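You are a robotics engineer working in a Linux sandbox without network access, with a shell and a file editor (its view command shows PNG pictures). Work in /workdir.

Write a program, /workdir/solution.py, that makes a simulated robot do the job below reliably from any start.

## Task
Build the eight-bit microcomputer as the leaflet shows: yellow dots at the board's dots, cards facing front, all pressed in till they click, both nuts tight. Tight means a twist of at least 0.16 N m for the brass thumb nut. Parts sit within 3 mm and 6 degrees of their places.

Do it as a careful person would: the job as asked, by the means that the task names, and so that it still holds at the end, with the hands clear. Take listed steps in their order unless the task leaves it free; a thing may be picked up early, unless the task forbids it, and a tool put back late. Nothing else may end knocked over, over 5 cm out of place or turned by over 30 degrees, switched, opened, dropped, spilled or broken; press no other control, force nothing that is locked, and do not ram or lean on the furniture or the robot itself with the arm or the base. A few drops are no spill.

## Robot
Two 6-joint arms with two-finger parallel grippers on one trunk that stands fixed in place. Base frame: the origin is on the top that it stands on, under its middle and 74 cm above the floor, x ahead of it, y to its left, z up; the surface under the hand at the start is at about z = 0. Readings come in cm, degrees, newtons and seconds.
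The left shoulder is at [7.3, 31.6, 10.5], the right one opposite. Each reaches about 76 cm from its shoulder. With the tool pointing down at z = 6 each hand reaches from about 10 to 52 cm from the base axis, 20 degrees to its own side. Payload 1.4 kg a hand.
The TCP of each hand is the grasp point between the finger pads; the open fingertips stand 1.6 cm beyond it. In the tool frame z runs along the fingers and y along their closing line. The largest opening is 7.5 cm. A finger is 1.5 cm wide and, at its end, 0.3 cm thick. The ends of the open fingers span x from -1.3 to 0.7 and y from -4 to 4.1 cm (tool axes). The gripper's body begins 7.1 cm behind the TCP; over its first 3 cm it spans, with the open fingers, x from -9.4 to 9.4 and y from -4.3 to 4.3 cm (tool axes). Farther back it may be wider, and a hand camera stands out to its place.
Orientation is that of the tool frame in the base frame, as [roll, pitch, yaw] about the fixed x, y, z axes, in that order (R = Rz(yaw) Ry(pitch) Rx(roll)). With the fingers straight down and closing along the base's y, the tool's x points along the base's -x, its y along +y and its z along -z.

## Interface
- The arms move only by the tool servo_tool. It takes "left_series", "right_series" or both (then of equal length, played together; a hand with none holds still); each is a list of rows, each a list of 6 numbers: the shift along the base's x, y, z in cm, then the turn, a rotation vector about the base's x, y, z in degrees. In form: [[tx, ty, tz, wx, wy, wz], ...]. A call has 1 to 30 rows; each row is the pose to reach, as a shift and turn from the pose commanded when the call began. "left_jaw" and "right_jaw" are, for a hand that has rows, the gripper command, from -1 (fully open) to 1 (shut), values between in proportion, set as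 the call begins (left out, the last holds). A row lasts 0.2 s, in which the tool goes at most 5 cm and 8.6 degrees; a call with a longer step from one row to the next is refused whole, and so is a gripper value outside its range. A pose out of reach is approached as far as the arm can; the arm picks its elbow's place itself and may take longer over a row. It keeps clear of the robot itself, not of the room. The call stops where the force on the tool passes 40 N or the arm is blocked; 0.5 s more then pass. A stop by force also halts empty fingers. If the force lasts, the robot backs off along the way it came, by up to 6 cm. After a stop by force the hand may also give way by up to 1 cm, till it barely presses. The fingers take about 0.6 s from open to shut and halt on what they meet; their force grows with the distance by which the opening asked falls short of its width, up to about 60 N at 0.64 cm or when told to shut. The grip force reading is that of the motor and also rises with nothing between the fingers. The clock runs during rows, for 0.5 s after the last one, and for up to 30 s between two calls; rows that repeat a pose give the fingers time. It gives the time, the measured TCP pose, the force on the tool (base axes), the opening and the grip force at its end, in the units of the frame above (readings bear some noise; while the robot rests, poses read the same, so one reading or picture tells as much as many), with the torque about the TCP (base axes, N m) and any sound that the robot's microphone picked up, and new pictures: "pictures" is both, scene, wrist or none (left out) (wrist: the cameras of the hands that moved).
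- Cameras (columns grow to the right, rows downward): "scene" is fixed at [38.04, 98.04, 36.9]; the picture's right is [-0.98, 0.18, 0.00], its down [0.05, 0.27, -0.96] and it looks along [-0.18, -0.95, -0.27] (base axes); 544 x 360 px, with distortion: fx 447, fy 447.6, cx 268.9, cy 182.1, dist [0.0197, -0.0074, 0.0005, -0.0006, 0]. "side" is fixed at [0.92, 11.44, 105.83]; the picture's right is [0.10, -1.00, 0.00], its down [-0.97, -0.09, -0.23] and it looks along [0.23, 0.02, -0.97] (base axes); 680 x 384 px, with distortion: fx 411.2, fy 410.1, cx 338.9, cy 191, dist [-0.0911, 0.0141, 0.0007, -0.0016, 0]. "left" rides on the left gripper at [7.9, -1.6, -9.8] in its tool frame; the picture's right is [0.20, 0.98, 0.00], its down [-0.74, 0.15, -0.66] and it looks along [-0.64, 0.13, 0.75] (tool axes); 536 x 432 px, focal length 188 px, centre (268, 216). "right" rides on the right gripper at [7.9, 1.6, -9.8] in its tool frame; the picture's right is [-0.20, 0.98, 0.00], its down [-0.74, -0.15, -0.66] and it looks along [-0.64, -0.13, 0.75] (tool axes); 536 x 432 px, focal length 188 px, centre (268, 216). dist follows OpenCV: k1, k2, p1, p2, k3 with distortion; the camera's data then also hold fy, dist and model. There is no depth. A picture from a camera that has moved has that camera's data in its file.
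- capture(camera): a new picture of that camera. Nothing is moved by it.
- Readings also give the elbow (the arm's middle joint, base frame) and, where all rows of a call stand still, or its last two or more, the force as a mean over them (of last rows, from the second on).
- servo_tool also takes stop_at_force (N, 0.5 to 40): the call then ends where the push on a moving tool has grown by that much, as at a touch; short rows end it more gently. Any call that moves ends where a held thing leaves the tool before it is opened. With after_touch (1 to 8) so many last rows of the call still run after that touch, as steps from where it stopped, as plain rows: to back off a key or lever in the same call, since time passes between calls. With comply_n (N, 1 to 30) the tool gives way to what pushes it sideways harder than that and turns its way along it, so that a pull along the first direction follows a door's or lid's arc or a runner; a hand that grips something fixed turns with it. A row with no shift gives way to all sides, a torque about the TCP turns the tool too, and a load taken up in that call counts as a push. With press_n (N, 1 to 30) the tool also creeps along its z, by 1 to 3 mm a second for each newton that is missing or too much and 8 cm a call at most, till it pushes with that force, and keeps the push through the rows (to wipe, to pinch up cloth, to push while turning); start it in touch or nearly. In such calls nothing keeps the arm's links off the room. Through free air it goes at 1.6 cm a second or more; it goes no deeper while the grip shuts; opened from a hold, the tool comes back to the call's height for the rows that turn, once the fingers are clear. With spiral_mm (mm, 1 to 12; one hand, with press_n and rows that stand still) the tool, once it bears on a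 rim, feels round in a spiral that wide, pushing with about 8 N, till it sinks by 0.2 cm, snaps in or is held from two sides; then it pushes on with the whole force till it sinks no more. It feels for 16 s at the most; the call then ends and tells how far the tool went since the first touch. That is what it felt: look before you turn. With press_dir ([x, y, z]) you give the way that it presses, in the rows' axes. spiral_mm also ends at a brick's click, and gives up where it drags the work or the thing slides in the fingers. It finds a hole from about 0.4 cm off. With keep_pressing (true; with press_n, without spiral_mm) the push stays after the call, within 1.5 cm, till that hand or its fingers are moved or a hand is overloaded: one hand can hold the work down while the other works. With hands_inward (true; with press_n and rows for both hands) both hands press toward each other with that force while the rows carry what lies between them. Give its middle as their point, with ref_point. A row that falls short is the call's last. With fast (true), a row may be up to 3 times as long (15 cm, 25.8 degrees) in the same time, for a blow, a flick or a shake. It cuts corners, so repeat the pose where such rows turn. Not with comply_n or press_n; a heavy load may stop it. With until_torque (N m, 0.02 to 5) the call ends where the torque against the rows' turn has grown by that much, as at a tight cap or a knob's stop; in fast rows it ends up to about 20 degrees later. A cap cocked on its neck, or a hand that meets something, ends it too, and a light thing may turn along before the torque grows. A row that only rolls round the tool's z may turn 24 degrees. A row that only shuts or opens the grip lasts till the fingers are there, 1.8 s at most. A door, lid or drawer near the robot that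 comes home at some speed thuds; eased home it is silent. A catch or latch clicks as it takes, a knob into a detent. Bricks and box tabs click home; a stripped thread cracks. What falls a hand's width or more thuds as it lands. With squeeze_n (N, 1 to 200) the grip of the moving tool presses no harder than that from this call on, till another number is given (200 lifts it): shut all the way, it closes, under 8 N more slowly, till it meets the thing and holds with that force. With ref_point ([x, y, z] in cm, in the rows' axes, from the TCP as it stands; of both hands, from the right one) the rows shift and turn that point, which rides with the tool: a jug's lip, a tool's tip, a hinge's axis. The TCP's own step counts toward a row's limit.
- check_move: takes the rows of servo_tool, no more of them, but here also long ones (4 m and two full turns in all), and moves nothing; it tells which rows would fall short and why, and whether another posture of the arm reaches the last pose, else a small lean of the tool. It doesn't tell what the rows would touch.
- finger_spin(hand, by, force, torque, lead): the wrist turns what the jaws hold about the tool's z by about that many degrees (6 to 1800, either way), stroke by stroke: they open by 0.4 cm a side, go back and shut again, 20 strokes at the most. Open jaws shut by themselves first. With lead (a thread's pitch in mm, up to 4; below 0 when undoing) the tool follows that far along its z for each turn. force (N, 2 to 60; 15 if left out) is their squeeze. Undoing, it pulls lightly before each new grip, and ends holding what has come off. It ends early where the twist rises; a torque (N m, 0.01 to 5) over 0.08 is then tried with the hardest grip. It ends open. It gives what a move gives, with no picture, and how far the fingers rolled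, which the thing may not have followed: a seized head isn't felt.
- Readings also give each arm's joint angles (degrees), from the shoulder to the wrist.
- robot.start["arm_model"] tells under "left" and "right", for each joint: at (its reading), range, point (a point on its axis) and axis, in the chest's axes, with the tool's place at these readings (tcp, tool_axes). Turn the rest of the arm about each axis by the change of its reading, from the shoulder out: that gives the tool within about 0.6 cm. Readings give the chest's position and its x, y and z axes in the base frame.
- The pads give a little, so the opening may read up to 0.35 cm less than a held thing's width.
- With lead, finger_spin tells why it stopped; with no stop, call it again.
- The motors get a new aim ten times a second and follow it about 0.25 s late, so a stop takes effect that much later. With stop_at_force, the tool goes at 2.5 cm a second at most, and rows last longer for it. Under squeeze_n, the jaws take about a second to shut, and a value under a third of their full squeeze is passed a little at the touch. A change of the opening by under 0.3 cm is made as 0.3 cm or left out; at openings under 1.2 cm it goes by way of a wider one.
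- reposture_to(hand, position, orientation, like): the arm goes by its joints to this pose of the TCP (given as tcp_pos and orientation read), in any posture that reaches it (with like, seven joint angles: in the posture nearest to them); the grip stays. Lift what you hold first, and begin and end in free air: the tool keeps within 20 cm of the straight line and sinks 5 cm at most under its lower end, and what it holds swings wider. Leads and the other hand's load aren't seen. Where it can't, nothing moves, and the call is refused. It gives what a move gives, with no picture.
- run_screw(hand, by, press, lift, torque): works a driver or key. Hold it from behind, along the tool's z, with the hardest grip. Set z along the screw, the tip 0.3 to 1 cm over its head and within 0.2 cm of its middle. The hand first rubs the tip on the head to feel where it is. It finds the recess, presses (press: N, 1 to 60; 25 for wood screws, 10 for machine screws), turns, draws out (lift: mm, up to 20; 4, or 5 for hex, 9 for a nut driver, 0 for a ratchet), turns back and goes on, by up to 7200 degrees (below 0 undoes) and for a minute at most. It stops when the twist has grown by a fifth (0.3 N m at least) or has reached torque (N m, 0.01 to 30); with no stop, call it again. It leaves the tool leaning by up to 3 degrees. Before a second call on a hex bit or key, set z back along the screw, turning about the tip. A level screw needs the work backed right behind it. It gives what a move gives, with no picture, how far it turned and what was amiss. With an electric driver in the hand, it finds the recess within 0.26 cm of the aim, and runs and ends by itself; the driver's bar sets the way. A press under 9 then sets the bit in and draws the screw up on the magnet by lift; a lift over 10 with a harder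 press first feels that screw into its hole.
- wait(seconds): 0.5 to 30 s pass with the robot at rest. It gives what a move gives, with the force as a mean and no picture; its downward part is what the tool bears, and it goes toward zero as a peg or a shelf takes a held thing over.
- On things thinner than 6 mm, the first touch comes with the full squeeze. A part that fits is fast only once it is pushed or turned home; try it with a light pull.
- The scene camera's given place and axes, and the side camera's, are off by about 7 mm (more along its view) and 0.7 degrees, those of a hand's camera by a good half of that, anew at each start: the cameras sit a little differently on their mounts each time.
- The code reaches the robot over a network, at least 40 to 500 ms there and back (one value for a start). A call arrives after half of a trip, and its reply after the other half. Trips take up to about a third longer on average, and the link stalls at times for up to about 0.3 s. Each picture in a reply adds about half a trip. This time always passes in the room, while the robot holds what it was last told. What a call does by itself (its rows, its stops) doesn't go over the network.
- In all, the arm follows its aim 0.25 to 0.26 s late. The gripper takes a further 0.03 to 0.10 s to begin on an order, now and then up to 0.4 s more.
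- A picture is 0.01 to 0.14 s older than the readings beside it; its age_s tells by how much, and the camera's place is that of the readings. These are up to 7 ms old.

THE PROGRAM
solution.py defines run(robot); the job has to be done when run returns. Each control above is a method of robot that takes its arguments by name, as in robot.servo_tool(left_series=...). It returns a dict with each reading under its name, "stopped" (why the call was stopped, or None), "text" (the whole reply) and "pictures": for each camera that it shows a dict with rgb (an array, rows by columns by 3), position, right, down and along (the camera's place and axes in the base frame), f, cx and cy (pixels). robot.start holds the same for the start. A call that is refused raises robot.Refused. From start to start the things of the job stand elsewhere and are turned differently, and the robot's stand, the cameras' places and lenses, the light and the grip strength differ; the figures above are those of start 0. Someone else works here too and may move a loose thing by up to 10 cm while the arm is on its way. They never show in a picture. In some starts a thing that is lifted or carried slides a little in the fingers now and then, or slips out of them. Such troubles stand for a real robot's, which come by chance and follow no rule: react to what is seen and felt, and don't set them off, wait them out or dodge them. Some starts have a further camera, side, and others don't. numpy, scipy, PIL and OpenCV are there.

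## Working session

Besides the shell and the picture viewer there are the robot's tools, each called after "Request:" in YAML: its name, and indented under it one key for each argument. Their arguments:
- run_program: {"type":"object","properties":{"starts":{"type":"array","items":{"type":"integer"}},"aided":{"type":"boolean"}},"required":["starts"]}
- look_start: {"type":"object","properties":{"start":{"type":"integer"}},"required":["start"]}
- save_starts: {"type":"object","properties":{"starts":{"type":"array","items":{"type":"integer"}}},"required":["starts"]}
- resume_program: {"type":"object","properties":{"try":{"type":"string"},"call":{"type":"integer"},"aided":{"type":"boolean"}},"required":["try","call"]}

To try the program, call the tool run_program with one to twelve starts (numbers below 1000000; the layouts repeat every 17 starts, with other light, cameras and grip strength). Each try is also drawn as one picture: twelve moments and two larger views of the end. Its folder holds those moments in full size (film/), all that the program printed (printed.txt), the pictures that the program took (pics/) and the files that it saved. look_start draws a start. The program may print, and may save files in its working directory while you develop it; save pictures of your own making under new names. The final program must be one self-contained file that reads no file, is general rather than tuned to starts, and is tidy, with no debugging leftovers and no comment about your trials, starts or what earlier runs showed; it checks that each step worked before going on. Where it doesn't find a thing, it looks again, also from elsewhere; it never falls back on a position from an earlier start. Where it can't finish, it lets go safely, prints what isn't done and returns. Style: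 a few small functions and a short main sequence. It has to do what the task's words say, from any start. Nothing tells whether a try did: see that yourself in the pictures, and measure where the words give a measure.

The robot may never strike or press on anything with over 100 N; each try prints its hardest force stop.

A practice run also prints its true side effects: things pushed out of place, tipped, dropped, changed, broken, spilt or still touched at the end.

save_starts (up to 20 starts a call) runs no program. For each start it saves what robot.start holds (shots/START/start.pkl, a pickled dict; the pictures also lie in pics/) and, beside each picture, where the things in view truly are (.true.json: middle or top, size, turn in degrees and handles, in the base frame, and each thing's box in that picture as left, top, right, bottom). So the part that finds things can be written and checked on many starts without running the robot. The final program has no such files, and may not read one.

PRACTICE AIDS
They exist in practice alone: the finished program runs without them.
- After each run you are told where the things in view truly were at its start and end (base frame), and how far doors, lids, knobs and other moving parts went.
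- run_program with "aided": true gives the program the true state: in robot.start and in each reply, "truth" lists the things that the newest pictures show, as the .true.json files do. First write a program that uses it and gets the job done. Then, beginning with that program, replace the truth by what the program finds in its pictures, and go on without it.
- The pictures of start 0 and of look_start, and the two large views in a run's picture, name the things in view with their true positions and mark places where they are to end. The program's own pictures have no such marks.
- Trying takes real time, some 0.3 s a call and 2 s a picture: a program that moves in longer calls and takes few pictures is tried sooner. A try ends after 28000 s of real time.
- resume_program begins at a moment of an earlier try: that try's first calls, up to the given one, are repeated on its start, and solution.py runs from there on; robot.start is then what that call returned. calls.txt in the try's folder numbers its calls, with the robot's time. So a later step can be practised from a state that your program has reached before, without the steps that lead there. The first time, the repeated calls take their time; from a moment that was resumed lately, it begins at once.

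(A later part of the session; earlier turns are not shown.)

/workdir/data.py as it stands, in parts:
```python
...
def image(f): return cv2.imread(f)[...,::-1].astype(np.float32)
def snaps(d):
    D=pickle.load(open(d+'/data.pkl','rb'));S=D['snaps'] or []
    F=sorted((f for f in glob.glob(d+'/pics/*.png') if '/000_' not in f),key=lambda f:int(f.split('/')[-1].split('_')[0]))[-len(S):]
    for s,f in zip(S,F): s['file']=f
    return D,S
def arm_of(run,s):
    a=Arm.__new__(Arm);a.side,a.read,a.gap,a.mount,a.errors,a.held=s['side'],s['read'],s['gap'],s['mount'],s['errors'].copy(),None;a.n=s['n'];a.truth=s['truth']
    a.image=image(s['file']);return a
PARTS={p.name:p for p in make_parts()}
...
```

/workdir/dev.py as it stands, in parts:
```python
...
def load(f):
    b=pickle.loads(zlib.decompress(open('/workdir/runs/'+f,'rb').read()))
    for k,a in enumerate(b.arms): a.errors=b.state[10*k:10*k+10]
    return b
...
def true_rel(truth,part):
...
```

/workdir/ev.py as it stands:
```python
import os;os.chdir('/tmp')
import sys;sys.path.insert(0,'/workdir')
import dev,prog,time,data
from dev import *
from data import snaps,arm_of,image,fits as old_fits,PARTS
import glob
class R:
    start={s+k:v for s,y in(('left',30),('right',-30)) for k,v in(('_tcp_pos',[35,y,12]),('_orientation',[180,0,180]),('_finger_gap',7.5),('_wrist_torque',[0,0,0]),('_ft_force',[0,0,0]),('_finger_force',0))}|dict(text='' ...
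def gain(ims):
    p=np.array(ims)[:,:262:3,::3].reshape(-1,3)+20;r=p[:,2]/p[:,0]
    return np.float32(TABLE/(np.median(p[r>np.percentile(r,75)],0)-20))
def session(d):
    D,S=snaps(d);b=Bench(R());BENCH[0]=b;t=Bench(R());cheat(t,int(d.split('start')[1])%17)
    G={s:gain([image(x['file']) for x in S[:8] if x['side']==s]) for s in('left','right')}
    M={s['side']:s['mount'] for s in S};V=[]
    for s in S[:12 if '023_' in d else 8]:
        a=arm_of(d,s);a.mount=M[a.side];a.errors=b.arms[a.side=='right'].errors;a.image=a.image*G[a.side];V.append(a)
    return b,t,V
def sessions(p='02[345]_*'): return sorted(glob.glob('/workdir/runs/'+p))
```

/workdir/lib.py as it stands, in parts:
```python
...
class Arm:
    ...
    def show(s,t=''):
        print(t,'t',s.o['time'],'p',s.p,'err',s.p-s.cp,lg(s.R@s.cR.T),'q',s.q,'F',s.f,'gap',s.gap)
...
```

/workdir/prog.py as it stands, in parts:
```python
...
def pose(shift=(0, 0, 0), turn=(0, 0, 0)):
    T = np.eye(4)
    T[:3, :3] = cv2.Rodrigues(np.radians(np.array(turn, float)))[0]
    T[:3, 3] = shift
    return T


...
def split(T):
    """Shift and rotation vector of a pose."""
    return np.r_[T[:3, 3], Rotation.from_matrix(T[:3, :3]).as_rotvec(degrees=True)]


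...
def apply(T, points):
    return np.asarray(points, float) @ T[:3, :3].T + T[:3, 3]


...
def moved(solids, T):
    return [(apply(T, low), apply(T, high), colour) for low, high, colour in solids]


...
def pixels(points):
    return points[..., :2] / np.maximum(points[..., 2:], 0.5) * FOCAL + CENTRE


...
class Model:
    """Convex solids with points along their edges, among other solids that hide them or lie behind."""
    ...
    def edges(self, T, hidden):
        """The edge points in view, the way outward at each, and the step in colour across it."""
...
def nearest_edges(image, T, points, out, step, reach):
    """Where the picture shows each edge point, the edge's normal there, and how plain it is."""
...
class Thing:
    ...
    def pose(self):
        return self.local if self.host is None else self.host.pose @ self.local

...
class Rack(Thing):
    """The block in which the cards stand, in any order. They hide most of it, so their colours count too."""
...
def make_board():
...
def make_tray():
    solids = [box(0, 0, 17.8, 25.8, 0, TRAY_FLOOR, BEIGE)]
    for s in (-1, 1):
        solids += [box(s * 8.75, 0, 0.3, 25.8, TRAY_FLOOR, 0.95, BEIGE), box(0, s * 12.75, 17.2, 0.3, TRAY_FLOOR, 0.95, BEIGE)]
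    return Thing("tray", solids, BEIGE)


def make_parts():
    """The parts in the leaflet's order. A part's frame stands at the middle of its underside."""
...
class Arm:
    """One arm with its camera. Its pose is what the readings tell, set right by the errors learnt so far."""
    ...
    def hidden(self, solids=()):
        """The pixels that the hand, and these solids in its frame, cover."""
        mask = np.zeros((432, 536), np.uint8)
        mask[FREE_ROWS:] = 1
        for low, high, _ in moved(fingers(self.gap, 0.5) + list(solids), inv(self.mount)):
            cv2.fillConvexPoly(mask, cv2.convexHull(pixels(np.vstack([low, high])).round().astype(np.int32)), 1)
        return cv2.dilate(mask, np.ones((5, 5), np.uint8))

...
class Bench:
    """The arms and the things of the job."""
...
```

```bash
cd /workdir && awk -F'[][]' '$2>=0 && $2<=160' runs/028_start71/log.txt | cut -c1-170 | grep -v "settle\|facing" 
```

```text
[14] mount left [ 0.04  0.26  0.8  -0.    0.    0.  ] gain [0.95 0.94 1.01]
[24] mount right [ 0.24  0.23 -0.2   0.   -0.   -0.  ] gain [1.02 1.04 1.11]
[28]   confirm board ['0.38/0.43', '0.14/0.10', '0.38/0.43', '0.38/0.43', '0.38/0.43'] [ 35.52   2.98   0.18  -0.52  -1.05 -13.18]
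[28]     see board  w 0.38 q 0.43 1 [-0.72  0.29 -0.16  0.38  1.05  0.02]
[33]   confirm tray ['0.43/0.48', '0.43/0.48', '0.44/0.50', '0.09/0.03', '0.44/0.50'] [ 35.92 -19.64   0.25  -1.39  -1.97  85.41]
[33]     see tray  w 0.44 q 0.50 1 [-0.36  1.37 -0.18  2.05  0.44 -0.03]
[37]   confirm rack ['0.21/0.20', '0.21/0.20', '0.19/0.18', '0.21/0.20', '0.21/0.19'] [22.01 36.24 -0.51 -0.2  -2.97 93.95]
[37]     see rack NOT w 0.21 q 0.20 1 [ 0.  0.  0.  0.  0. -0.]
[39]   confirm bar ['0.46/0.85', '0.46/0.84', '0.46/0.84', '0.46/0.84', '0.46/0.84'] [28.51 25.11 -0.28 -0.51 -0.33 82.58]
[39]     see board  w 0.31 q 0.36 3 [ 0.14 -0.23 -0.02  0.03 -0.04  1.95]
[39]     see rack  w 0.19 q 0.36 3 [-0.22 -2.05 -0.55 -2.28  1.51  0.97]
[39]     see rack  w 0.22 q 0.25 3 [0.07 1.02 0.9  1.5  0.06 0.94]
[39]     see rack NOT w 0.19 q 0.21 3 [-0.  0.  0. -0.  0. -0.]
[39]     see tray  w 0.44 q 0.36 3 [-0.03  0.12  0.    0.23  0.42 -0.83]
[39]     see tray  w 0.44 q 0.42 3 [-0.71  0.36 -0.18  0.24 -1.23  1.56]
[39]     see tray  w 0.26 q 0.38 3 [ 0.22  0.1  -0.06 -0.15  1.21 -1.13]
[41]     see rack NOT w 0.19 q 0.21 3 [-0.  0.  0. -0.  0. -0.]
[41]     see rack NOT w 0.19 q 0.21 3 [-0.  0.  0. -0.  0. -0.]
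[41]     see rack  w 0.22 q 0.24 3 [-0.    0.    0.01  0.03  0.05 -0.01]
[41]     see rack  w 0.19 q 0.35 3 [-0.08 -1.08 -0.92 -1.77  0.19 -1.03]
[44]     see tray  w 0.41 q 0.61 3 [ 0.22 -0.16  0.32 -0.04 -0.27  0.72]
[46]     see tray  w 0.43 q 0.45 3 [-0.06 -0.38 -0.19  0.17 -0.74 -0.29]
[48]     see tray  w 0.36 q 0.37 3 [-0.19 -0.06 -0.01  0.05  0.03 -0.2 ]
[50]     see tray  w 0.34 q 0.61 3 [ 0.01  0.2   0.2  -0.2   1.01 -0.42]
[52]     see tray  w 0.47 q 0.47 3 [ 0.07 -0.31 -0.04  0.08 -1.03  0.32]
[52]   found processor tray [   2.97   -4.79    0.37 -179.54]
[52]   found first memory chip tray [  3.45   0.44   0.43 179.27]
[52]   found second memory chip tray [ -3.74   5.18   0.43 178.9 ]
[52]   found window chip tray [   3.35    9.95    0.43 -179.58]
[52]   found timer tray [  -3.79    0.24    0.42 -179.35]
[52]   found clock tray [  -4.35   -4.78    0.39 -178.62]
[52]   found relay tray [ -3.52  10.47   0.41 127.  ]
[52]   found back nut tray [ 3.56 -9.56  0.4   0.  ]
[52]   found front nut tray [-3.59 -9.56  0.4   0.  ]
[52] SURVEYED [array([ 34.96,   3.17, -11.21]), array([ 34.61, -20.36,  85.13]), array([ 24.12,  36.18, -85.17]), array([28.51, 25.11, 82.58])] [(4.2), (-4.2), (-8.4), (8
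[52] FIT processor real 284 cpu 64
[52]  plan processor right tilt 20 [ 20.93  14.04 111.55  33.49  97.4   24.02] None 1.2s
[55]     see tray  w 0.26 q 0.24 3 [ 0.28 -5.32 -0.45 -0.41  6.95 -0.56]
[55]     see processor  w 0.14 q 0.09 [  0.92  -0.16  -0.09 -10.07]
[55]  grip
[57]     see tray NOT w 0.19 q 0.18  [ 0.  0.  0. -0. -0.  0.]
[57]     see processor NOT w 0.10 q 0.07 [-0.  0.  0.  0.]
[57] SETBACK the processor is not where it should be
[57]  recover
[62]     see tray  w 0.24 q 0.23 3 [-0.56  1.86  0.57  0.36 -6.77  0.12]
[64]     see tray  w 0.31 q 0.37 3 [-0.04  3.58 -0.26  0.25 -0.03  0.54]
[66]     see board  w 0.31 q 0.48 3 [-0.11 -0.15 -0.1  -0.07  0.13  0.21]
[66]     see tray  w 0.30 q 0.32 3 [-0.37 -0.31  0.05  0.04  0.96 -1.87]
[68]     see tray  w 0.23 q 0.42 3 [-0.31  0.15  0.08 -0.67 -0.17  0.1 ]
[70]     see board  w 0.28 q 0.42 3 [ 0.08 -0.01  0.16  0.06 -0.06 -0.02]
[70]     see tray  w 0.29 q 0.42 3 [ 0.31  0.04  0.06 -0.06 -0.18  0.17]
[70]   found processor tray [   2.97   -4.78    0.39 -179.81]
[70] FIT processor real 340 cpu 74
[70]  plan processor right tilt 25 [ 23.19  10.77 116.24  28.84 101.33  25.34] None 1.0s
[73]     see tray  w 0.26 q 0.30 3 [-0.02 -0.14 -0.05  0.18 -0.27 -0.52]
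[73]     see processor  w 0.34 q 0.40 [ 0.01 -0.31 -0.    0.67]
[73]  grip
[75]     see tray  w 0.24 q 0.28  [-0.19 -0.08 -0.14  0.28 -0.02  0.49]
[75]     see processor  w 0.33 q 0.39 [ 0.01 -0.08  0.   -0.62]
[77]   height 0.04
[81]     see processor  w 0.26 q 0.32 [-0.24 -0.03 -0.    0.1 ]
[83]     see processor NOT w 0.00 q 0.00 [ 0.  0.  0. -0.]
[83] SETBACK the processor is not where it should be
[83]  recover
[88]     see tray  w 0.34 q 0.42 3 [ 0.03  0.13  0.12  0.    0.26 -0.29]
[90]     see tray  w 0.35 q 0.37 3 [-0.15 -0.26 -0.2   0.1  -1.27  0.35]
[92]     see board  w 0.38 q 0.45 3 [ 0.04 -0.12 -0.07 -0.   -0.03  0.12]
[92]     see tray  w 0.31 q 0.29 3 [ 0.2  -0.06  0.15  0.43  1.17 -0.59]
[94]     see tray  w 0.23 q 0.45 3 [-0.21  0.34 -0.01 -0.84  0.28  0.34]
[94]   found processor tray [   3.     -4.79    0.38 -179.64]
[94] FIT processor real 393 cpu 81
[94]  plan processor right tilt 20 [ 21.29  14.26 111.37  34.36  98.44  24.3 ] None 0.9s
[97]     see tray  w 0.27 q 0.23 3 [ 0.88 -6.   -0.36 -0.33  7.16 -0.11]
[97]     see processor  w 0.13 q 0.08 [ 1.11 -0.26 -0.13 -5.51]
[97]  grip
[99]     see tray NOT w 0.16 q 0.14  [ 0.  0.  0.  0. -0. -0.]
[99]     see processor NOT w 0.09 q 0.06 [-0.  0. -0. -0.]
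[99] SETBACK the processor is not where it should be
[99]  recover
[104]     see tray NOT w 0.24 q 0.22 3 [ 0.  0.  0.  0. -0. -0.]
[106]     see tray NOT w 0.26 q 0.21 3 [ 0.  0.  0.  0. -0. -0.]
[108]     see board  w 0.30 q 0.47 3 [ 0.03  0.06 -0.06 -0.19 -0.02 -0.22]
[108]     see tray NOT w 0.26 q 0.20 3 [ 0.  0.  0.  0. -0. -0.]
[110]     see tray NOT w 0.17 q 0.13 3 [ 0.  0.  0.  0. -0. -0.]
[112]     see board  w 0.28 q 0.40 3 [-0.05  0.13  0.09  0.22  0.01 -0.05]
[112]     see tray  w 0.26 q 0.23 3 [-0.1   4.02  0.53  0.54  1.03  0.34]
[112]   found processor tray [   2.77   -3.17   -0.24 -175.15]
[112] FIT processor real 437 cpu 97
[112] SETBACK no arm can bring the processor to its place
[112]  recover
[117]     see tray  w 0.28 q 0.29 3 [-0.84  1.26 -0.14  2.44 -9.16  1.02]
[119]     see tray  w 0.34 q 0.37 3 [ 0.1   0.35 -0.25 -2.38 -0.01 -0.71]
[121]     see board  w 0.36 q 0.44 3 [ 0.1  -0.05 -0.06 -0.04 -0.21  0.19]
[121]     see tray  w 0.32 q 0.31 3 [ 0.19 -0.01  0.12  0.07  0.78 -0.35]
[123]     see tray  w 0.25 q 0.48 3 [-0.21  0.38 -0.04 -0.51  0.27 -0.05]
[123]   found processor tray [   2.99   -4.8     0.37 -179.63]
[123] FIT processor real 454 cpu 103
[124]    can_reach right [ 44.35  -2.83 132.03  54.25  88.97  12.36] True
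[124]  plan processor right tilt 5 [16.3  36.32 80.9  65.62 87.87 20.58] [ 17. -18.   0.   0.   0. -60.] 1.8s
[127]     see tray  w 0.32 q 0.39 3 [ 0.38  0.3   0.07 -0.07 -0.09  0.33]
[127]     see processor  w 0.31 q 0.37 [ 0.02 -0.01  0.   -0.36]
[127]  grip
[129]     see tray  w 0.28 q 0.33  [ 0.05 -0.03 -0.01  0.14 -0.28 -0.1 ]
[129]     see processor  w 0.28 q 0.33 [ 0.01 -0.02 -0.    0.11]
[131]   height -0.01
[135]     see processor  w 0.23 q 0.36 [-0.01 -0.02  0.    0.32]
[137]    grip 5.13 26.5
[138]  set_down
[144]  plan processor left tilt 5 [-69.8   50.42  56.44  71.12  95.   -98.06] None 1.2s
[151]     see processor  w 0.23 q 0.29 [0.23 0.19 0.   0.42]
[151]  grip
[153]     see processor  w 0.22 q 0.30 [-0.02  0.11  0.   -0.06]
[157]   height 0.41
[160]     see processor  w 0.17 q 0.27 [ 0.05 -0.04  0.    0.05]
```

```bash
cd /workdir && cat mont.py; ls runs/028_start71/pics | head -40; cat t5.py
```

```text
import sys,cv2,numpy as np
# usage: mont.py out cols scale [rot] files...
out,cols,sc=sys.argv[1],int(sys.argv[2]),float(sys.argv[3])
fs=sys.argv[4:]
rot=False
if fs[0]=='rot': rot=True; fs=fs[1:]
crop=None
if fs[0].startswith('crop='): crop=[int(a) for a in fs[0][5:].split(',')]; fs=fs[1:]
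ims=[]
for f in fs:
    im=cv2.imread(f)
    if crop: im=im[crop[1]:crop[3],crop[0]:crop[2]]
    if rot: im=im[::-1,::-1]
    im=cv2.resize(im,None,fx=sc,fy=sc,interpolation=cv2.INTER_CUBIC if sc>=1 else cv2.INTER_AREA)
    cv2.putText(im,f.split('/')[-1][:-4],(3,14),0,0.45,(0,255,255),1)
    ims.append(im)
H=max(i.shape[0] for i in ims);W=max(i.shape[1] for i in ims)
ims=[cv2.copyMakeBorder(i,0,H-i.shape[0],0,W-i.shape[1],cv2.BORDER_CONSTANT) for i in ims]
while len(ims)%cols: ims.append(np.zeros_like(ims[0]))
cv2.imwrite(out,np.vstack([np.hstack(ims[i:i+cols]) for i in range(0,len(ims),cols)]))
000_left.json
000_left.png
000_right.json
000_right.png
000_scene.json
000_scene.png
000_side.json
000_side.png
010_left.json
010_left.png
013_left.json
013_left.png
015_left.json
015_left.png
018_left.json
018_left.png
023_right.json
023_right.png
026_right.json
026_right.png
028_right.json
028_right.png
031_right.json
031_right.png
037_left.json
037_left.png
044_right.json
044_right.png
049_left.json
049_left.png
052_left.json
052_left.png
055_left.json
055_left.png
059_right.json
059_right.png
062_right.json
062_right.png
064_right.json
064_right.png
from ev import *
import sys
ims=[]
for st,name in (('39','processor'),('36','back nut'),('34','front nut')):
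    d=sessions('024_start'+st)[0]
    b,t,V=session(d);D,S=snaps(d);S={s['n']:s for s in S};G={s:gain([image(x['file']) for x in list(S.values())[:8] if x['side']==s]) for s in('left','right')}
    P={p.name:p for p in b.parts};F=D['fits'];row=[]
    for f0,f in zip(F,F[1:]):
        if f['name']!=name or f['host'] not in('tray',None) or f['n'] not in S or S[f['n']]['held']: continue
        a=arm_of(d,S[f['n']]);a.image=a.image*G[a.side];p=P[f['name']]
        for q in b.parts: q.host=q.local=None
        if f['host']=='tray':
            b.tray.put(a.camera@f0['T'])
            for n,L in f0['on'].items(): P[n].host,P[n].local=b.tray,L
        host=b.tray if f['host'] else None
        T=a.camera@f['T'];p.put(T@flat(.2,.2,3),host);b.see_part(a,p,1.2,.003 if host else .3)
        c=pixels(f['T'][:3,3]).astype(int);z=5 if name!='bar' else 1;r=40 if name!='bar' else 200
        im=draw(a.image.clip(0,255),a.hidden(),p.model,inv(a.camera)@p.pose,z=z,crop=(max(c[0]-r,0),max(c[1]-r*3//4,0),c[0]+r,c[1]+r*3//4))
        row.append(cv2.resize(np.ascontiguousarray(im),(320,240)))
        print(name,split(inv(T)@p.pose),sample(a.image,pixels(apply(f['T'],[[p.mark]]))))
    ims.append(np.hstack((row+row)[:4]))
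cv2.imwrite('/tmp/m.png',np.vstack(ims))
```

```bash
cd /workdir && cat > show.py <<'E'
# show.py RUN n1 n2 ... : pictures with the fits logged at these calls
from data import *
from dev import draw
import sys
d=glob.glob('/workdir/runs/'+sys.argv[1])[0]
D,S=snaps(d);S={s['n']:s for s in S};last={s['side']:s for s in S.values()}
b=Bench.__new__(Bench);b.board,b.tray,b.parts=make_board(),make_tray(),make_parts();b.rack=Rack([p for p in b.parts if p.kind=='card']);b.stands=[b.board,b.tray,b.rack]
TH={t.name:t for t in b.stands+b.parts}
args=sys.argv[2:];z=1.5;crop=(0,0,536,262);raw=False;cols=2
ims=[]
for a in args:
    if a.startswith('z='): z=float(a[2:]);continue
    if a.startswith('cols='): cols=int(a[5:]);continue
    if a.startswith('crop='): crop=tuple(int(x) for x in a[5:].split(','));continue
    if a=='raw': raw=not raw;continue
    n=int(a);s=S[n];im=(image(s['file'])*last[s['side']]['gain']).clip(0,255)
    arm=arm_of(d,dict(s,mount=last[s['side']]['mount']));hid=arm.hidden()
    out=cv2.resize(np.ascontiguousarray(im.astype(np.uint8)[...,::-1]),None,fx=z,fy=z,interpolation=cv2.INTER_CUBIC)
    for f in D['fits']:
        if f['n']!=n or raw: continue
        t=TH[f['name']];own=list(t.solids)
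        for k,L in f['on'].items(): own+=moved(TH[k].solids,L)
        m=Model(own,t.step);T=f['T'];pts,o,step=m.edges(T,hid)
        if not len(pts): continue
        uv,nn,w=nearest_edges(im,T,pts,o,step,1);r=((uv-pixels(apply(T,pts)))*nn).sum(1);w=w/(1+(r/.45)**2)**2
        for p,k in zip((pixels(apply(T,pts))+.5)*z-.5,w): cv2.circle(out,tuple(int(round(a*16)) for a in p),10,((255,255,0) if f['kind']=='stand' else (0,255,0)) if k>.3 else (0,0,255),-1,cv2.LINE_AA,4)
    out=np.ascontiguousarray(out[int(crop[1]*z):int(crop[3]*z),int(crop[0]*z):int(crop[2]*z)][::-1,::-1])
    cv2.putText(out,str(n),(3,14),0,.5,(0,255,255),1);ims.append(out)
H=max(i.shape[0] for i in ims);W=max(i.shape[1] for i in ims)
ims=[cv2.copyMakeBorder(i,0,H-i.shape[0],0,W-i.shape[1],cv2.BORDER_CONSTANT) for i in ims]
while len(ims)%cols: ims.append(np.zeros_like(ims[0]))
cv2.imwrite('/tmp/m.png',np.vstack([np.hstack(ims[i:i+cols]) for i in range(0,len(ims),cols)]))
E
python show.py 028_start71 52 55 73 83 raw 55 83
```

```text
(no output)
```

View /tmp/m.png

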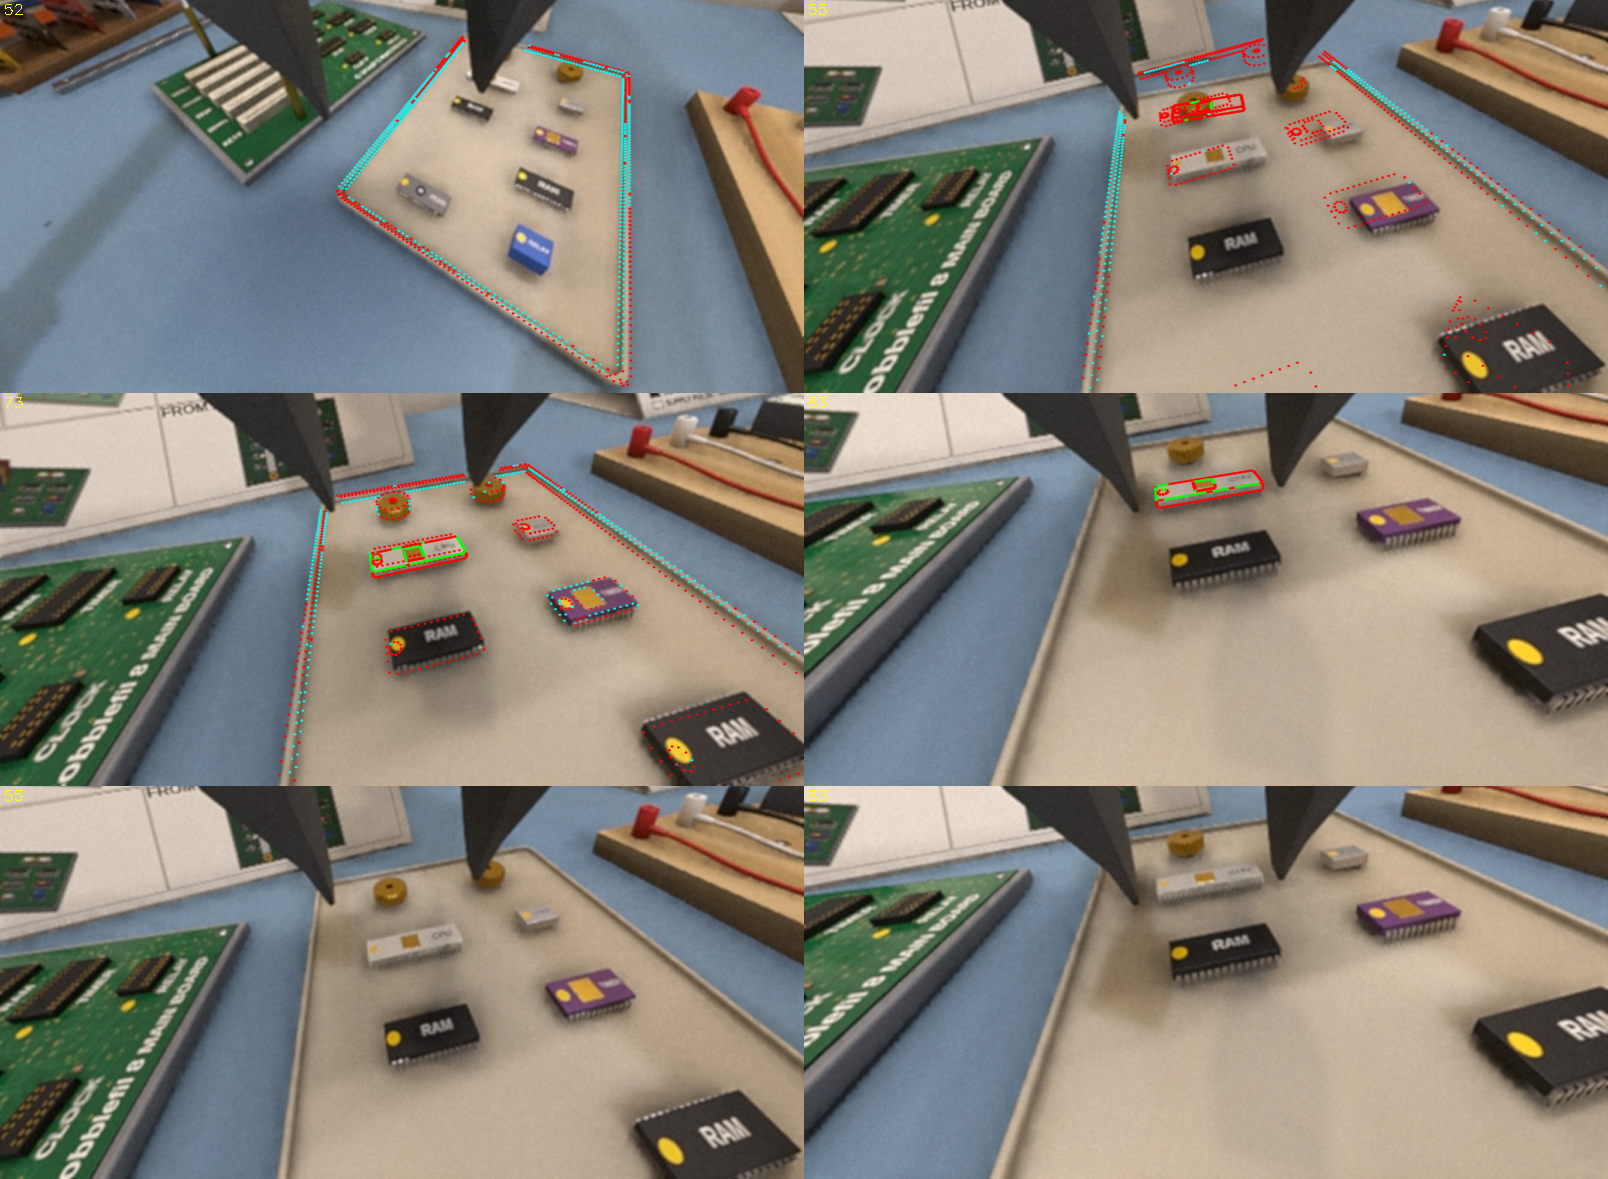

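```bash
cd /workdir && awk -F'[][]' '$2>=160 && $2<=260' runs/028_start71/log.txt | cut -c1-170 | grep -v "settle\|facing\|push" 
```

```text
[160]     see processor  w 0.17 q 0.27 [ 0.05 -0.04  0.    0.05]
[164]     see processor  w 0.21 q 0.35 [-0.01 -0.1   0.    0.02]
[170]     see processor  w 0.20 q 0.31 [-0.    0.01  0.    0.02]
[172]    grip 5.13 27.2
[173]  insert
[176]     see board  w 0.30 q 0.50 3 [-0.32  0.17  0.02  0.02  0.08  0.24]
[176]     held w 0.19 q 0.55 moved 0.02 rel [ 0.57 -0.07  3.12  0.65] true [ 0.54 -0.11  3.13  1.    2.  ]
[176]  gauge
[179]     see board  w 0.27 q 0.48  [-0.03  0.02 -0.05  0.04  0.09 -0.13]
[179]     held w 0.19 q 0.53 moved 0.04 rel [0.81 0.11 1.81 0.01] true [0.82 0.04 1.83 0.   3.  ]
[181]     see board  w 0.26 q 0.47  [-0.08 -0.01 -0.07  0.03  0.18 -0.04]
[181]     held w 0.19 q 0.54 moved 0.01 rel [0.59 0.06 1.04 0.3 ] true [0.62 0.01 1.03 0.   5.  ]
[184]     see board  w 0.24 q 0.45  [-0.06 -0.02 -0.22  0.44  0.05 -0.1 ]
[184]     held w 0.19 q 0.51 moved 0.01 rel [0.63 0.06 0.27 0.27] true [0.62 0.01 0.33 0.   6.  ]
[184]   landed [0.5  0.   0.36] miss [ 0.13  0.06 -0.09]
[184]   height 0.09
[188]     see board  w 0.26 q 0.47  [ 0.04 -0.16  0.27 -0.34 -0.34 -0.16]
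[188]     held w 0.19 q 0.56 moved 0.01 rel [ 0.32  0.06  1.2  -0.09] true [0.31 0.06 1.13 0.   6.  ]
[196]     see board  w 0.27 q 0.47  [ 0.05  0.18 -0.04 -0.01  0.2   0.36]
[196]     held w 0.17 q 0.45 moved 0.00 rel [ 0.02 -0.19  0.67 -0.32] true [ 0.05 -0.19  0.63  0.    6.  ]
[200]     see board  w 0.27 q 0.46  [ 0.01 -0.   -0.03 -0.08 -0.02 -0.07]
[200]     held w 0.19 q 0.56 moved 0.00 rel [-0.05  0.04  0.7  -0.  ] true [-0.1   0.08  0.63  0.    5.  ]
[203]     see board  w 0.26 q 0.45  [-0.1   0.06 -0.19  0.44  0.23 -0.06]
[203]     held w 0.18 q 0.47 moved 0.00 rel [0.03 0.03 0.32 0.03] true [0.01 0.   0.23 0.   6.  ]
[203]   landed [0.   0.   0.36] miss [ 0.03  0.03 -0.04]
[207]     see board  w 0.26 q 0.47  [-0.   -0.25  0.3  -0.4  -0.26 -0.22]
[207]     held w 0.19 q 0.54 moved 0.00 rel [0.2  0.18 1.36 0.4 ] true [0.19 0.14 1.33 0.   5.  ]
[216]     see board  w 0.27 q 0.48  [ 0.07  0.17 -0.1   0.04  0.11  0.33]
[216]     held w 0.20 q 0.61 moved 0.00 rel [-0.05 -0.25  0.67 -0.31] true [-0.05 -0.21  0.63  0.    6.  ]
[220]     see board  w 0.26 q 0.45  [ 0.    0.01 -0.01 -0.06 -0.02 -0.02]
[220]     held w 0.19 q 0.59 moved 0.00 rel [-0.03 -0.02  0.73 -0.14] true [-0.09 -0.01  0.63  0.    5.  ]
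[223]     see board  w 0.25 q 0.45  [-0.08 -0.02 -0.21  0.43  0.08 -0.21]
[223]     held w 0.17 q 0.49 moved 0.00 rel [0.07 0.03 0.32 0.18] true [0.01 0.   0.23 0.   6.  ]
[223]   landed [0.   0.   0.36] miss [ 0.07  0.03 -0.04]
[227]     see board  w 0.27 q 0.47  [ 0.   -0.17  0.29 -0.41 -0.21 -0.08]
[227]     held w 0.18 q 0.54 moved 0.00 rel [ 0.02  0.04  1.2  -0.34] true [0.01 0.   1.13 0.   5.  ]
[235]     see board  w 0.27 q 0.46  [ 0.16  0.19 -0.02  0.11  0.02  0.29]
[235]     held w 0.18 q 0.52 moved 0.01 rel [-0.13 -0.05  0.69 -0.18] true [-0.19 -0.03  0.63  0.    6.  ]
[246]     see board  w 0.26 q 0.46  [-0.07 -0.01 -0.05 -0.12  0.11 -0.01]
[246]     held w 0.19 q 0.56 moved 0.01 rel [ 0.03  0.08  0.62 -0.03] true [-0.01  0.1   0.53  0.    6.  ]
[249]     see board  w 0.25 q 0.45  [-0.08  0.07 -0.2   0.36  0.1  -0.1 ]
[249]     held w 0.18 q 0.47 moved 0.00 rel [0.12 0.04 0.32 0.17] true [0.11 0.02 0.23 0.   7.  ]
[249]   landed [0.   0.13 0.36] miss [ 0.12 -0.09 -0.04]
[253]     see board  w 0.27 q 0.48  [ 0.02 -0.25  0.3  -0.44 -0.24 -0.13]
[253]     held w 0.19 q 0.55 moved 0.00 rel [ 0.3  -0.12  1.41 -0.08] true [ 0.24 -0.16  1.33  0.    6.  ]
[259]     see board  w 0.28 q 0.48  [ 0.11  0.19 -0.1   0.14  0.06  0.32]
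[259]     held w 0.19 q 0.56 moved 0.00 rel [-0.06 -0.34  0.87 -0.35] true [-0.04 -0.31  0.83  0.    6.  ]
```

```bash
cd /workdir && cat > t11.py <<'E'
from data import *
from dev import true_rel
import sys
for d in sorted(glob.glob('runs/028_*')):
    D=pickle.load(open(d+'/data.pkl','rb'));S=D['snaps'];first=None;row=[]
    print('==',d)
    for s in S:
        if not s['held'] or PARTS[s['held'][0]].kind!='chip':
            if row: print(name[:8],' '.join(row[:16]));row=[]
            first=None;continue
        name,L=s['held']
        if first is None: first=L
        a=Arm.__new__(Arm);a.side,a.read,a.errors=s['side'],s['read'],s['errors']
        rel=split(inv(first)@L)[3]
        tool=a.pose@first;lean=np.degrees(np.arcsin(tool[2,1]))
        tr=true_rel(s['truth'],PARTS[name])
        row.append('%+.0f/%+.0f/%s'%(rel,lean,'%d'%tr[4] if tr is not None else '-'))
E
python t11.py | cut -c1-150 | head -70
```

```text
== runs/028_start68
processo -0/+0/0 +1/-1/1 +2/-2/3 +2/-2/2 +2/-3/3 +2/-3/3 +2/-2/3 +2/-2/2
first me +0/-0/0 +1/-1/1 +1/-2/2 +1/-2/1 +1/-1/1 +1/-1/1 +0/-1/1
second m +0/-0/1 -1/+1/1 -1/+1/1 -1/+1/1 -3/+3/2 -3/+3/2 -3/+3/2 -2/+2/1 -2/+2/1 -2/+2/1 -2/+1/1 -2/+1/1
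window c +0/+0/0 +1/-1/2 +2/-3/4 +3/-3/4 +3/-3/4 +4/-4/4 +3/-4/4
timer -0/+0/1 +2/-1/2 +4/-3/5 +5/-3/4 +5/-5/6 +5/-5/6 +5/-4/6 +5/-4/5
clock +0/+0/2 +0/-0/2 +1/-1/3 +3/-2/4 +3/-2/4 +3/-3/4 +3/-3/5 +3/-3/4 +3/-3/4 +3/-3/5 +3/-3/4
relay +0/+0/1 -0/+0/1 -1/+1/2 -1/+1/2 -2/+1/2 -2/+2/2 -2/+2/3 -2/+2/2 -2/+2/2 -2/+2/2
== runs/028_start70
processo -0/+0/1 +1/-2/1 +2/-4/3 +3/-4/3 +3/-4/3 +3/-3/3 +3/-3/3
first me -0/-1/0 -1/+0/1 -1/-0/0 -1/-0/0 -1/+1/1 -1/+0/1 -1/+0/1
== runs/028_start71
processo -0/+0/2 +2/-2/3 +4/-4/5 +5/-5/6 +5/-5/6 +5/-5/6 +5/-4/5 +5/-5/6 +5/-4/5 +5/-5/6 +5/-5/5 +5/-5/6 +5/-5/5 +5/-5/6 +5/-5/6 +5/-6/7
processo +0/+0/1 +2/-1/2 +3/-3/4 +4/-4/5 +5/-4/5 +5/-5/6 +5/-5/6 +5/-6/7 +5/-4/5 +5/-5/6 +6/-5/6 +5/-6/8 +5/-5/6 +5/-5/6 +5/-5/6 +5/-5/6
== runs/028_start73
processo -0/-1/1 -0/-0/1 +0/-0/1 +1/-1/2 +1/-1/1 +1/-1/2 +1/-1/1 +1/-1/1
first me -0/+0/1 -1/+1/2 -2/+2/2 -2/+2/2 -2/+2/2 -2/+2/3 -2/+2/3
second m +0/+0/1 -2/+2/2 -4/+3/3 -4/+3/3 -4/+3/3 -4/+4/3 -5/+5/4 -5/+5/4 -4/+4/4 -4/+4/3 -4/+4/3
window c +0/+0/1 +1/-1/3 +2/-2/4 +2/-2/4 +2/-3/4 +3/-3/5 +3/-3/5 +3/-3/5
timer -0/-1/2 +1/-1/3 +3/-3/5 +3/-3/5 +4/-3/5 +4/-4/5 +4/-4/5 +4/-4/6 +4/-4/5
clock -0/-0/0 +1/-1/1 +1/-1/1 +1/-2/2 +2/-2/2 +2/-2/2 +2/-3/2 +2/-3/3 +3/-3/3
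relay +0/-0/2 -0/+1/1 -0/+0/2 -0/+0/2 -1/+0/2 -1/+1/2 -2/+1/1
== runs/028_start74
processo -0/+1/1 -0/+1/1 -0/+0/1 +1/-1/2 +2/-1/2 +3/-4/4 +4/-4/5 +4/-4/4 +4/-4/3
first me +0/+1/1 -1/+1/1 -1/+1/1 -1/+1/0 -1/+1/1 -2/+1/1 -2/+2/2
second m -0/+1/1 -0/+1/1 -1/+1/0 -1/+0/0 -1/-0/1 -1/+1/0 -1/+1/0
window c +0/+1/1 +0/+1/1 +0/-1/2 -0/-1/2 -0/-0/1 +0/-1/2 +0/-0/2
timer +0/+0/3 -0/+1/3 -0/+1/3 +0/+0/2 +0/-0/3 +0/+0/2 +0/+0/2 +1/-25/26
timer -0/-1/3 -0/-1/4 -0/-0/5 -0/-0/6 -0/+0/5 -1/+1/6 -3/-6/11 -4/-35/35
timer +0/+0/1 +0/-0/0 +0/+0/1 +1/-0/1 +1/-1/1 +1/-1/1 +2/-4/3 +2/-1/3 +2/-1/1 +2/-1/1 +2/-2/2 +2/-2/2 +3/-4/4 +2/-1/3 +2/-1/1 +2/-1/1
timer -0/+1/7 -0/+1/7 -0/+0/7 -1/+0/4 -0/+0/4 -0/+0/5 +0/+0/4
clock +0/+0/1 -1/+1/1 -2/+1/2 -1/+1/1 -1/+1/0 -2/+1/1 -3/+1/1
relay -0/+1/1 +1/+0/1 +0/-0/1 +0/-0/1 -0/+1/0 -0/+1/1 -0/+1/1
== runs/028_start75
processo +0/-1/2 +2/-1/3 +2/-2/4 +2/-2/4 +2/-2/4 +2/-2/3 +2/-1/3
first me +0/-0/2 -0/+1/2 -0/+1/1 -0/+1/1 -1/+1/1 -1/+2/2 -1/+2/1 -1/+2/2 -1/+2/1 -1/+2/1
first me +0/+3/2 -0/+4/2
first me -0/+1/5 +0/+6/4
== runs/028_start80
processo +0/-0/1 -0/+0/1 +1/-1/2 +2/-2/2 +2/-2/2 +3/-2/3 +3/-2/3 +2/-2/2
first me -0/+0/1 -1/+2/2 -2/+2/2 -2/+2/3 -1/+1/2 -1/+2/2 -1/+1/2 -1/+1/2
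second m -0/-0/1 -1/+1/1 -1/+1/1 -1/+1/1 -1/+1/1 -1/+1/1 -1/+1/1 -1/+1/1 -1/+1/1 -1/+1/1 -1/+1/1 -1/+1/1 -1/+1/1 -1/+1/1 -1/+1/1 -1/+1/1
window c +0/-0/1 +2/-2/2 +5/-4/3 +5/-4/3 +5/-5/4 +5/-6/5 +6/-6/5
timer +0/-0/1 +2/-1/2 +4/-3/4 +5/-3/4 +5/-5/5 +5/-5/5 +5/-5/5
timer -0/+0/4
timer +0/-1/3 +1/-1/5
timer +0/-1/4 +1/-2/6
timer +0/-1/3 +1/-2/5
== runs/028_start82
processo -0/-0/1 -3/+3/3 -5/+5/5 -5/+5/5 -4/+4/4 -4/+4/4 -3/+3/3 -3/+3/3
first me -0/-0/2 +0/+0/1 -0/+1/1 +0/+1/1 +0/+1/1 +0/+1/0 +0/+1/1 +1/+0/1 +1/+1/1
second m -0/+1/1 +0/+0/1 +1/+0/1 +1/+0/1 +1/+0/1 +1/-0/1 +1/-1/2 +2/-1/2 +2/-1/2
window c +0/+1/1 -1/+2/1 -3/+4/3 -4/+5/4 -5/+5/4 -6/+6/5 -6/+7/6 -6/+7/6 -7/+7/6
timer +0/+1/1 -2/+2/1 -4/+5/4 -5/+5/4 -5/+5/4 -5/+6/5 -6/+7/6 -6/+6/5 -6/+6/5
clock +0/+1/0 -1/+1/1 -2/+3/3 -2/+3/3 -3/+3/3 -3/+3/3 -3/+3/3 -2/+3/3 -3/+3/3
relay -0/-0/1 +0/+0/1 +1/+0/1 +1/-1/2 +2/-1/2 +1/-1/2 +1/-1/2 +2/-1/2 +2/-1/2 +2/-2/2 +2/-2/3 +2/-1/2 +2/-1/2 +2/-2/3 +2/-2/3 +2/-1/2
== runs/028_start84
processo +0/+0/2 +0/+1/2 +1/+1/2 +1/+0/2 +1/+0/2 +1/+0/2 +1/+0/2 +1/+0/2 +1/+0/2 +0/+1/2 +1/+0/2
first me -0/+1/1 -0/+1/1 -0/+2/1 -1/+2/1 -1/+2/1 -1/+2/1 -1/+2/1
second m -0/+1/2 -0/+1/2 -0/+1/2 -0/+0/2 -0/+0/2 -1/+1/2 -0/+1/2 -0/+1/2
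window c +0/+1/0 +1/+0/1 +2/-1/2 +2/-1/2 +3/-1/2 +3/-2/3 +4/-3/4 +3/-3/4
timer -0/+1/0 +1/+0/1 +2/-1/2 +2/-1/3 +2/-2/3 +3/-2/3 +3/-2/3 +2/-2/3 +2/-2/3
clock -0/+2/2 -0/+2/2 -1/+1/2 -1/+2/2 -2/+2/2 -2/+3/3 -3/+4/4 -3/+3/4
relay +0/+3/3 +1/-1/2 +1/-1/3 +1/-1/4 +1/-0/2 +2/-1/3 +1/+0/2 -0/+0/2
```

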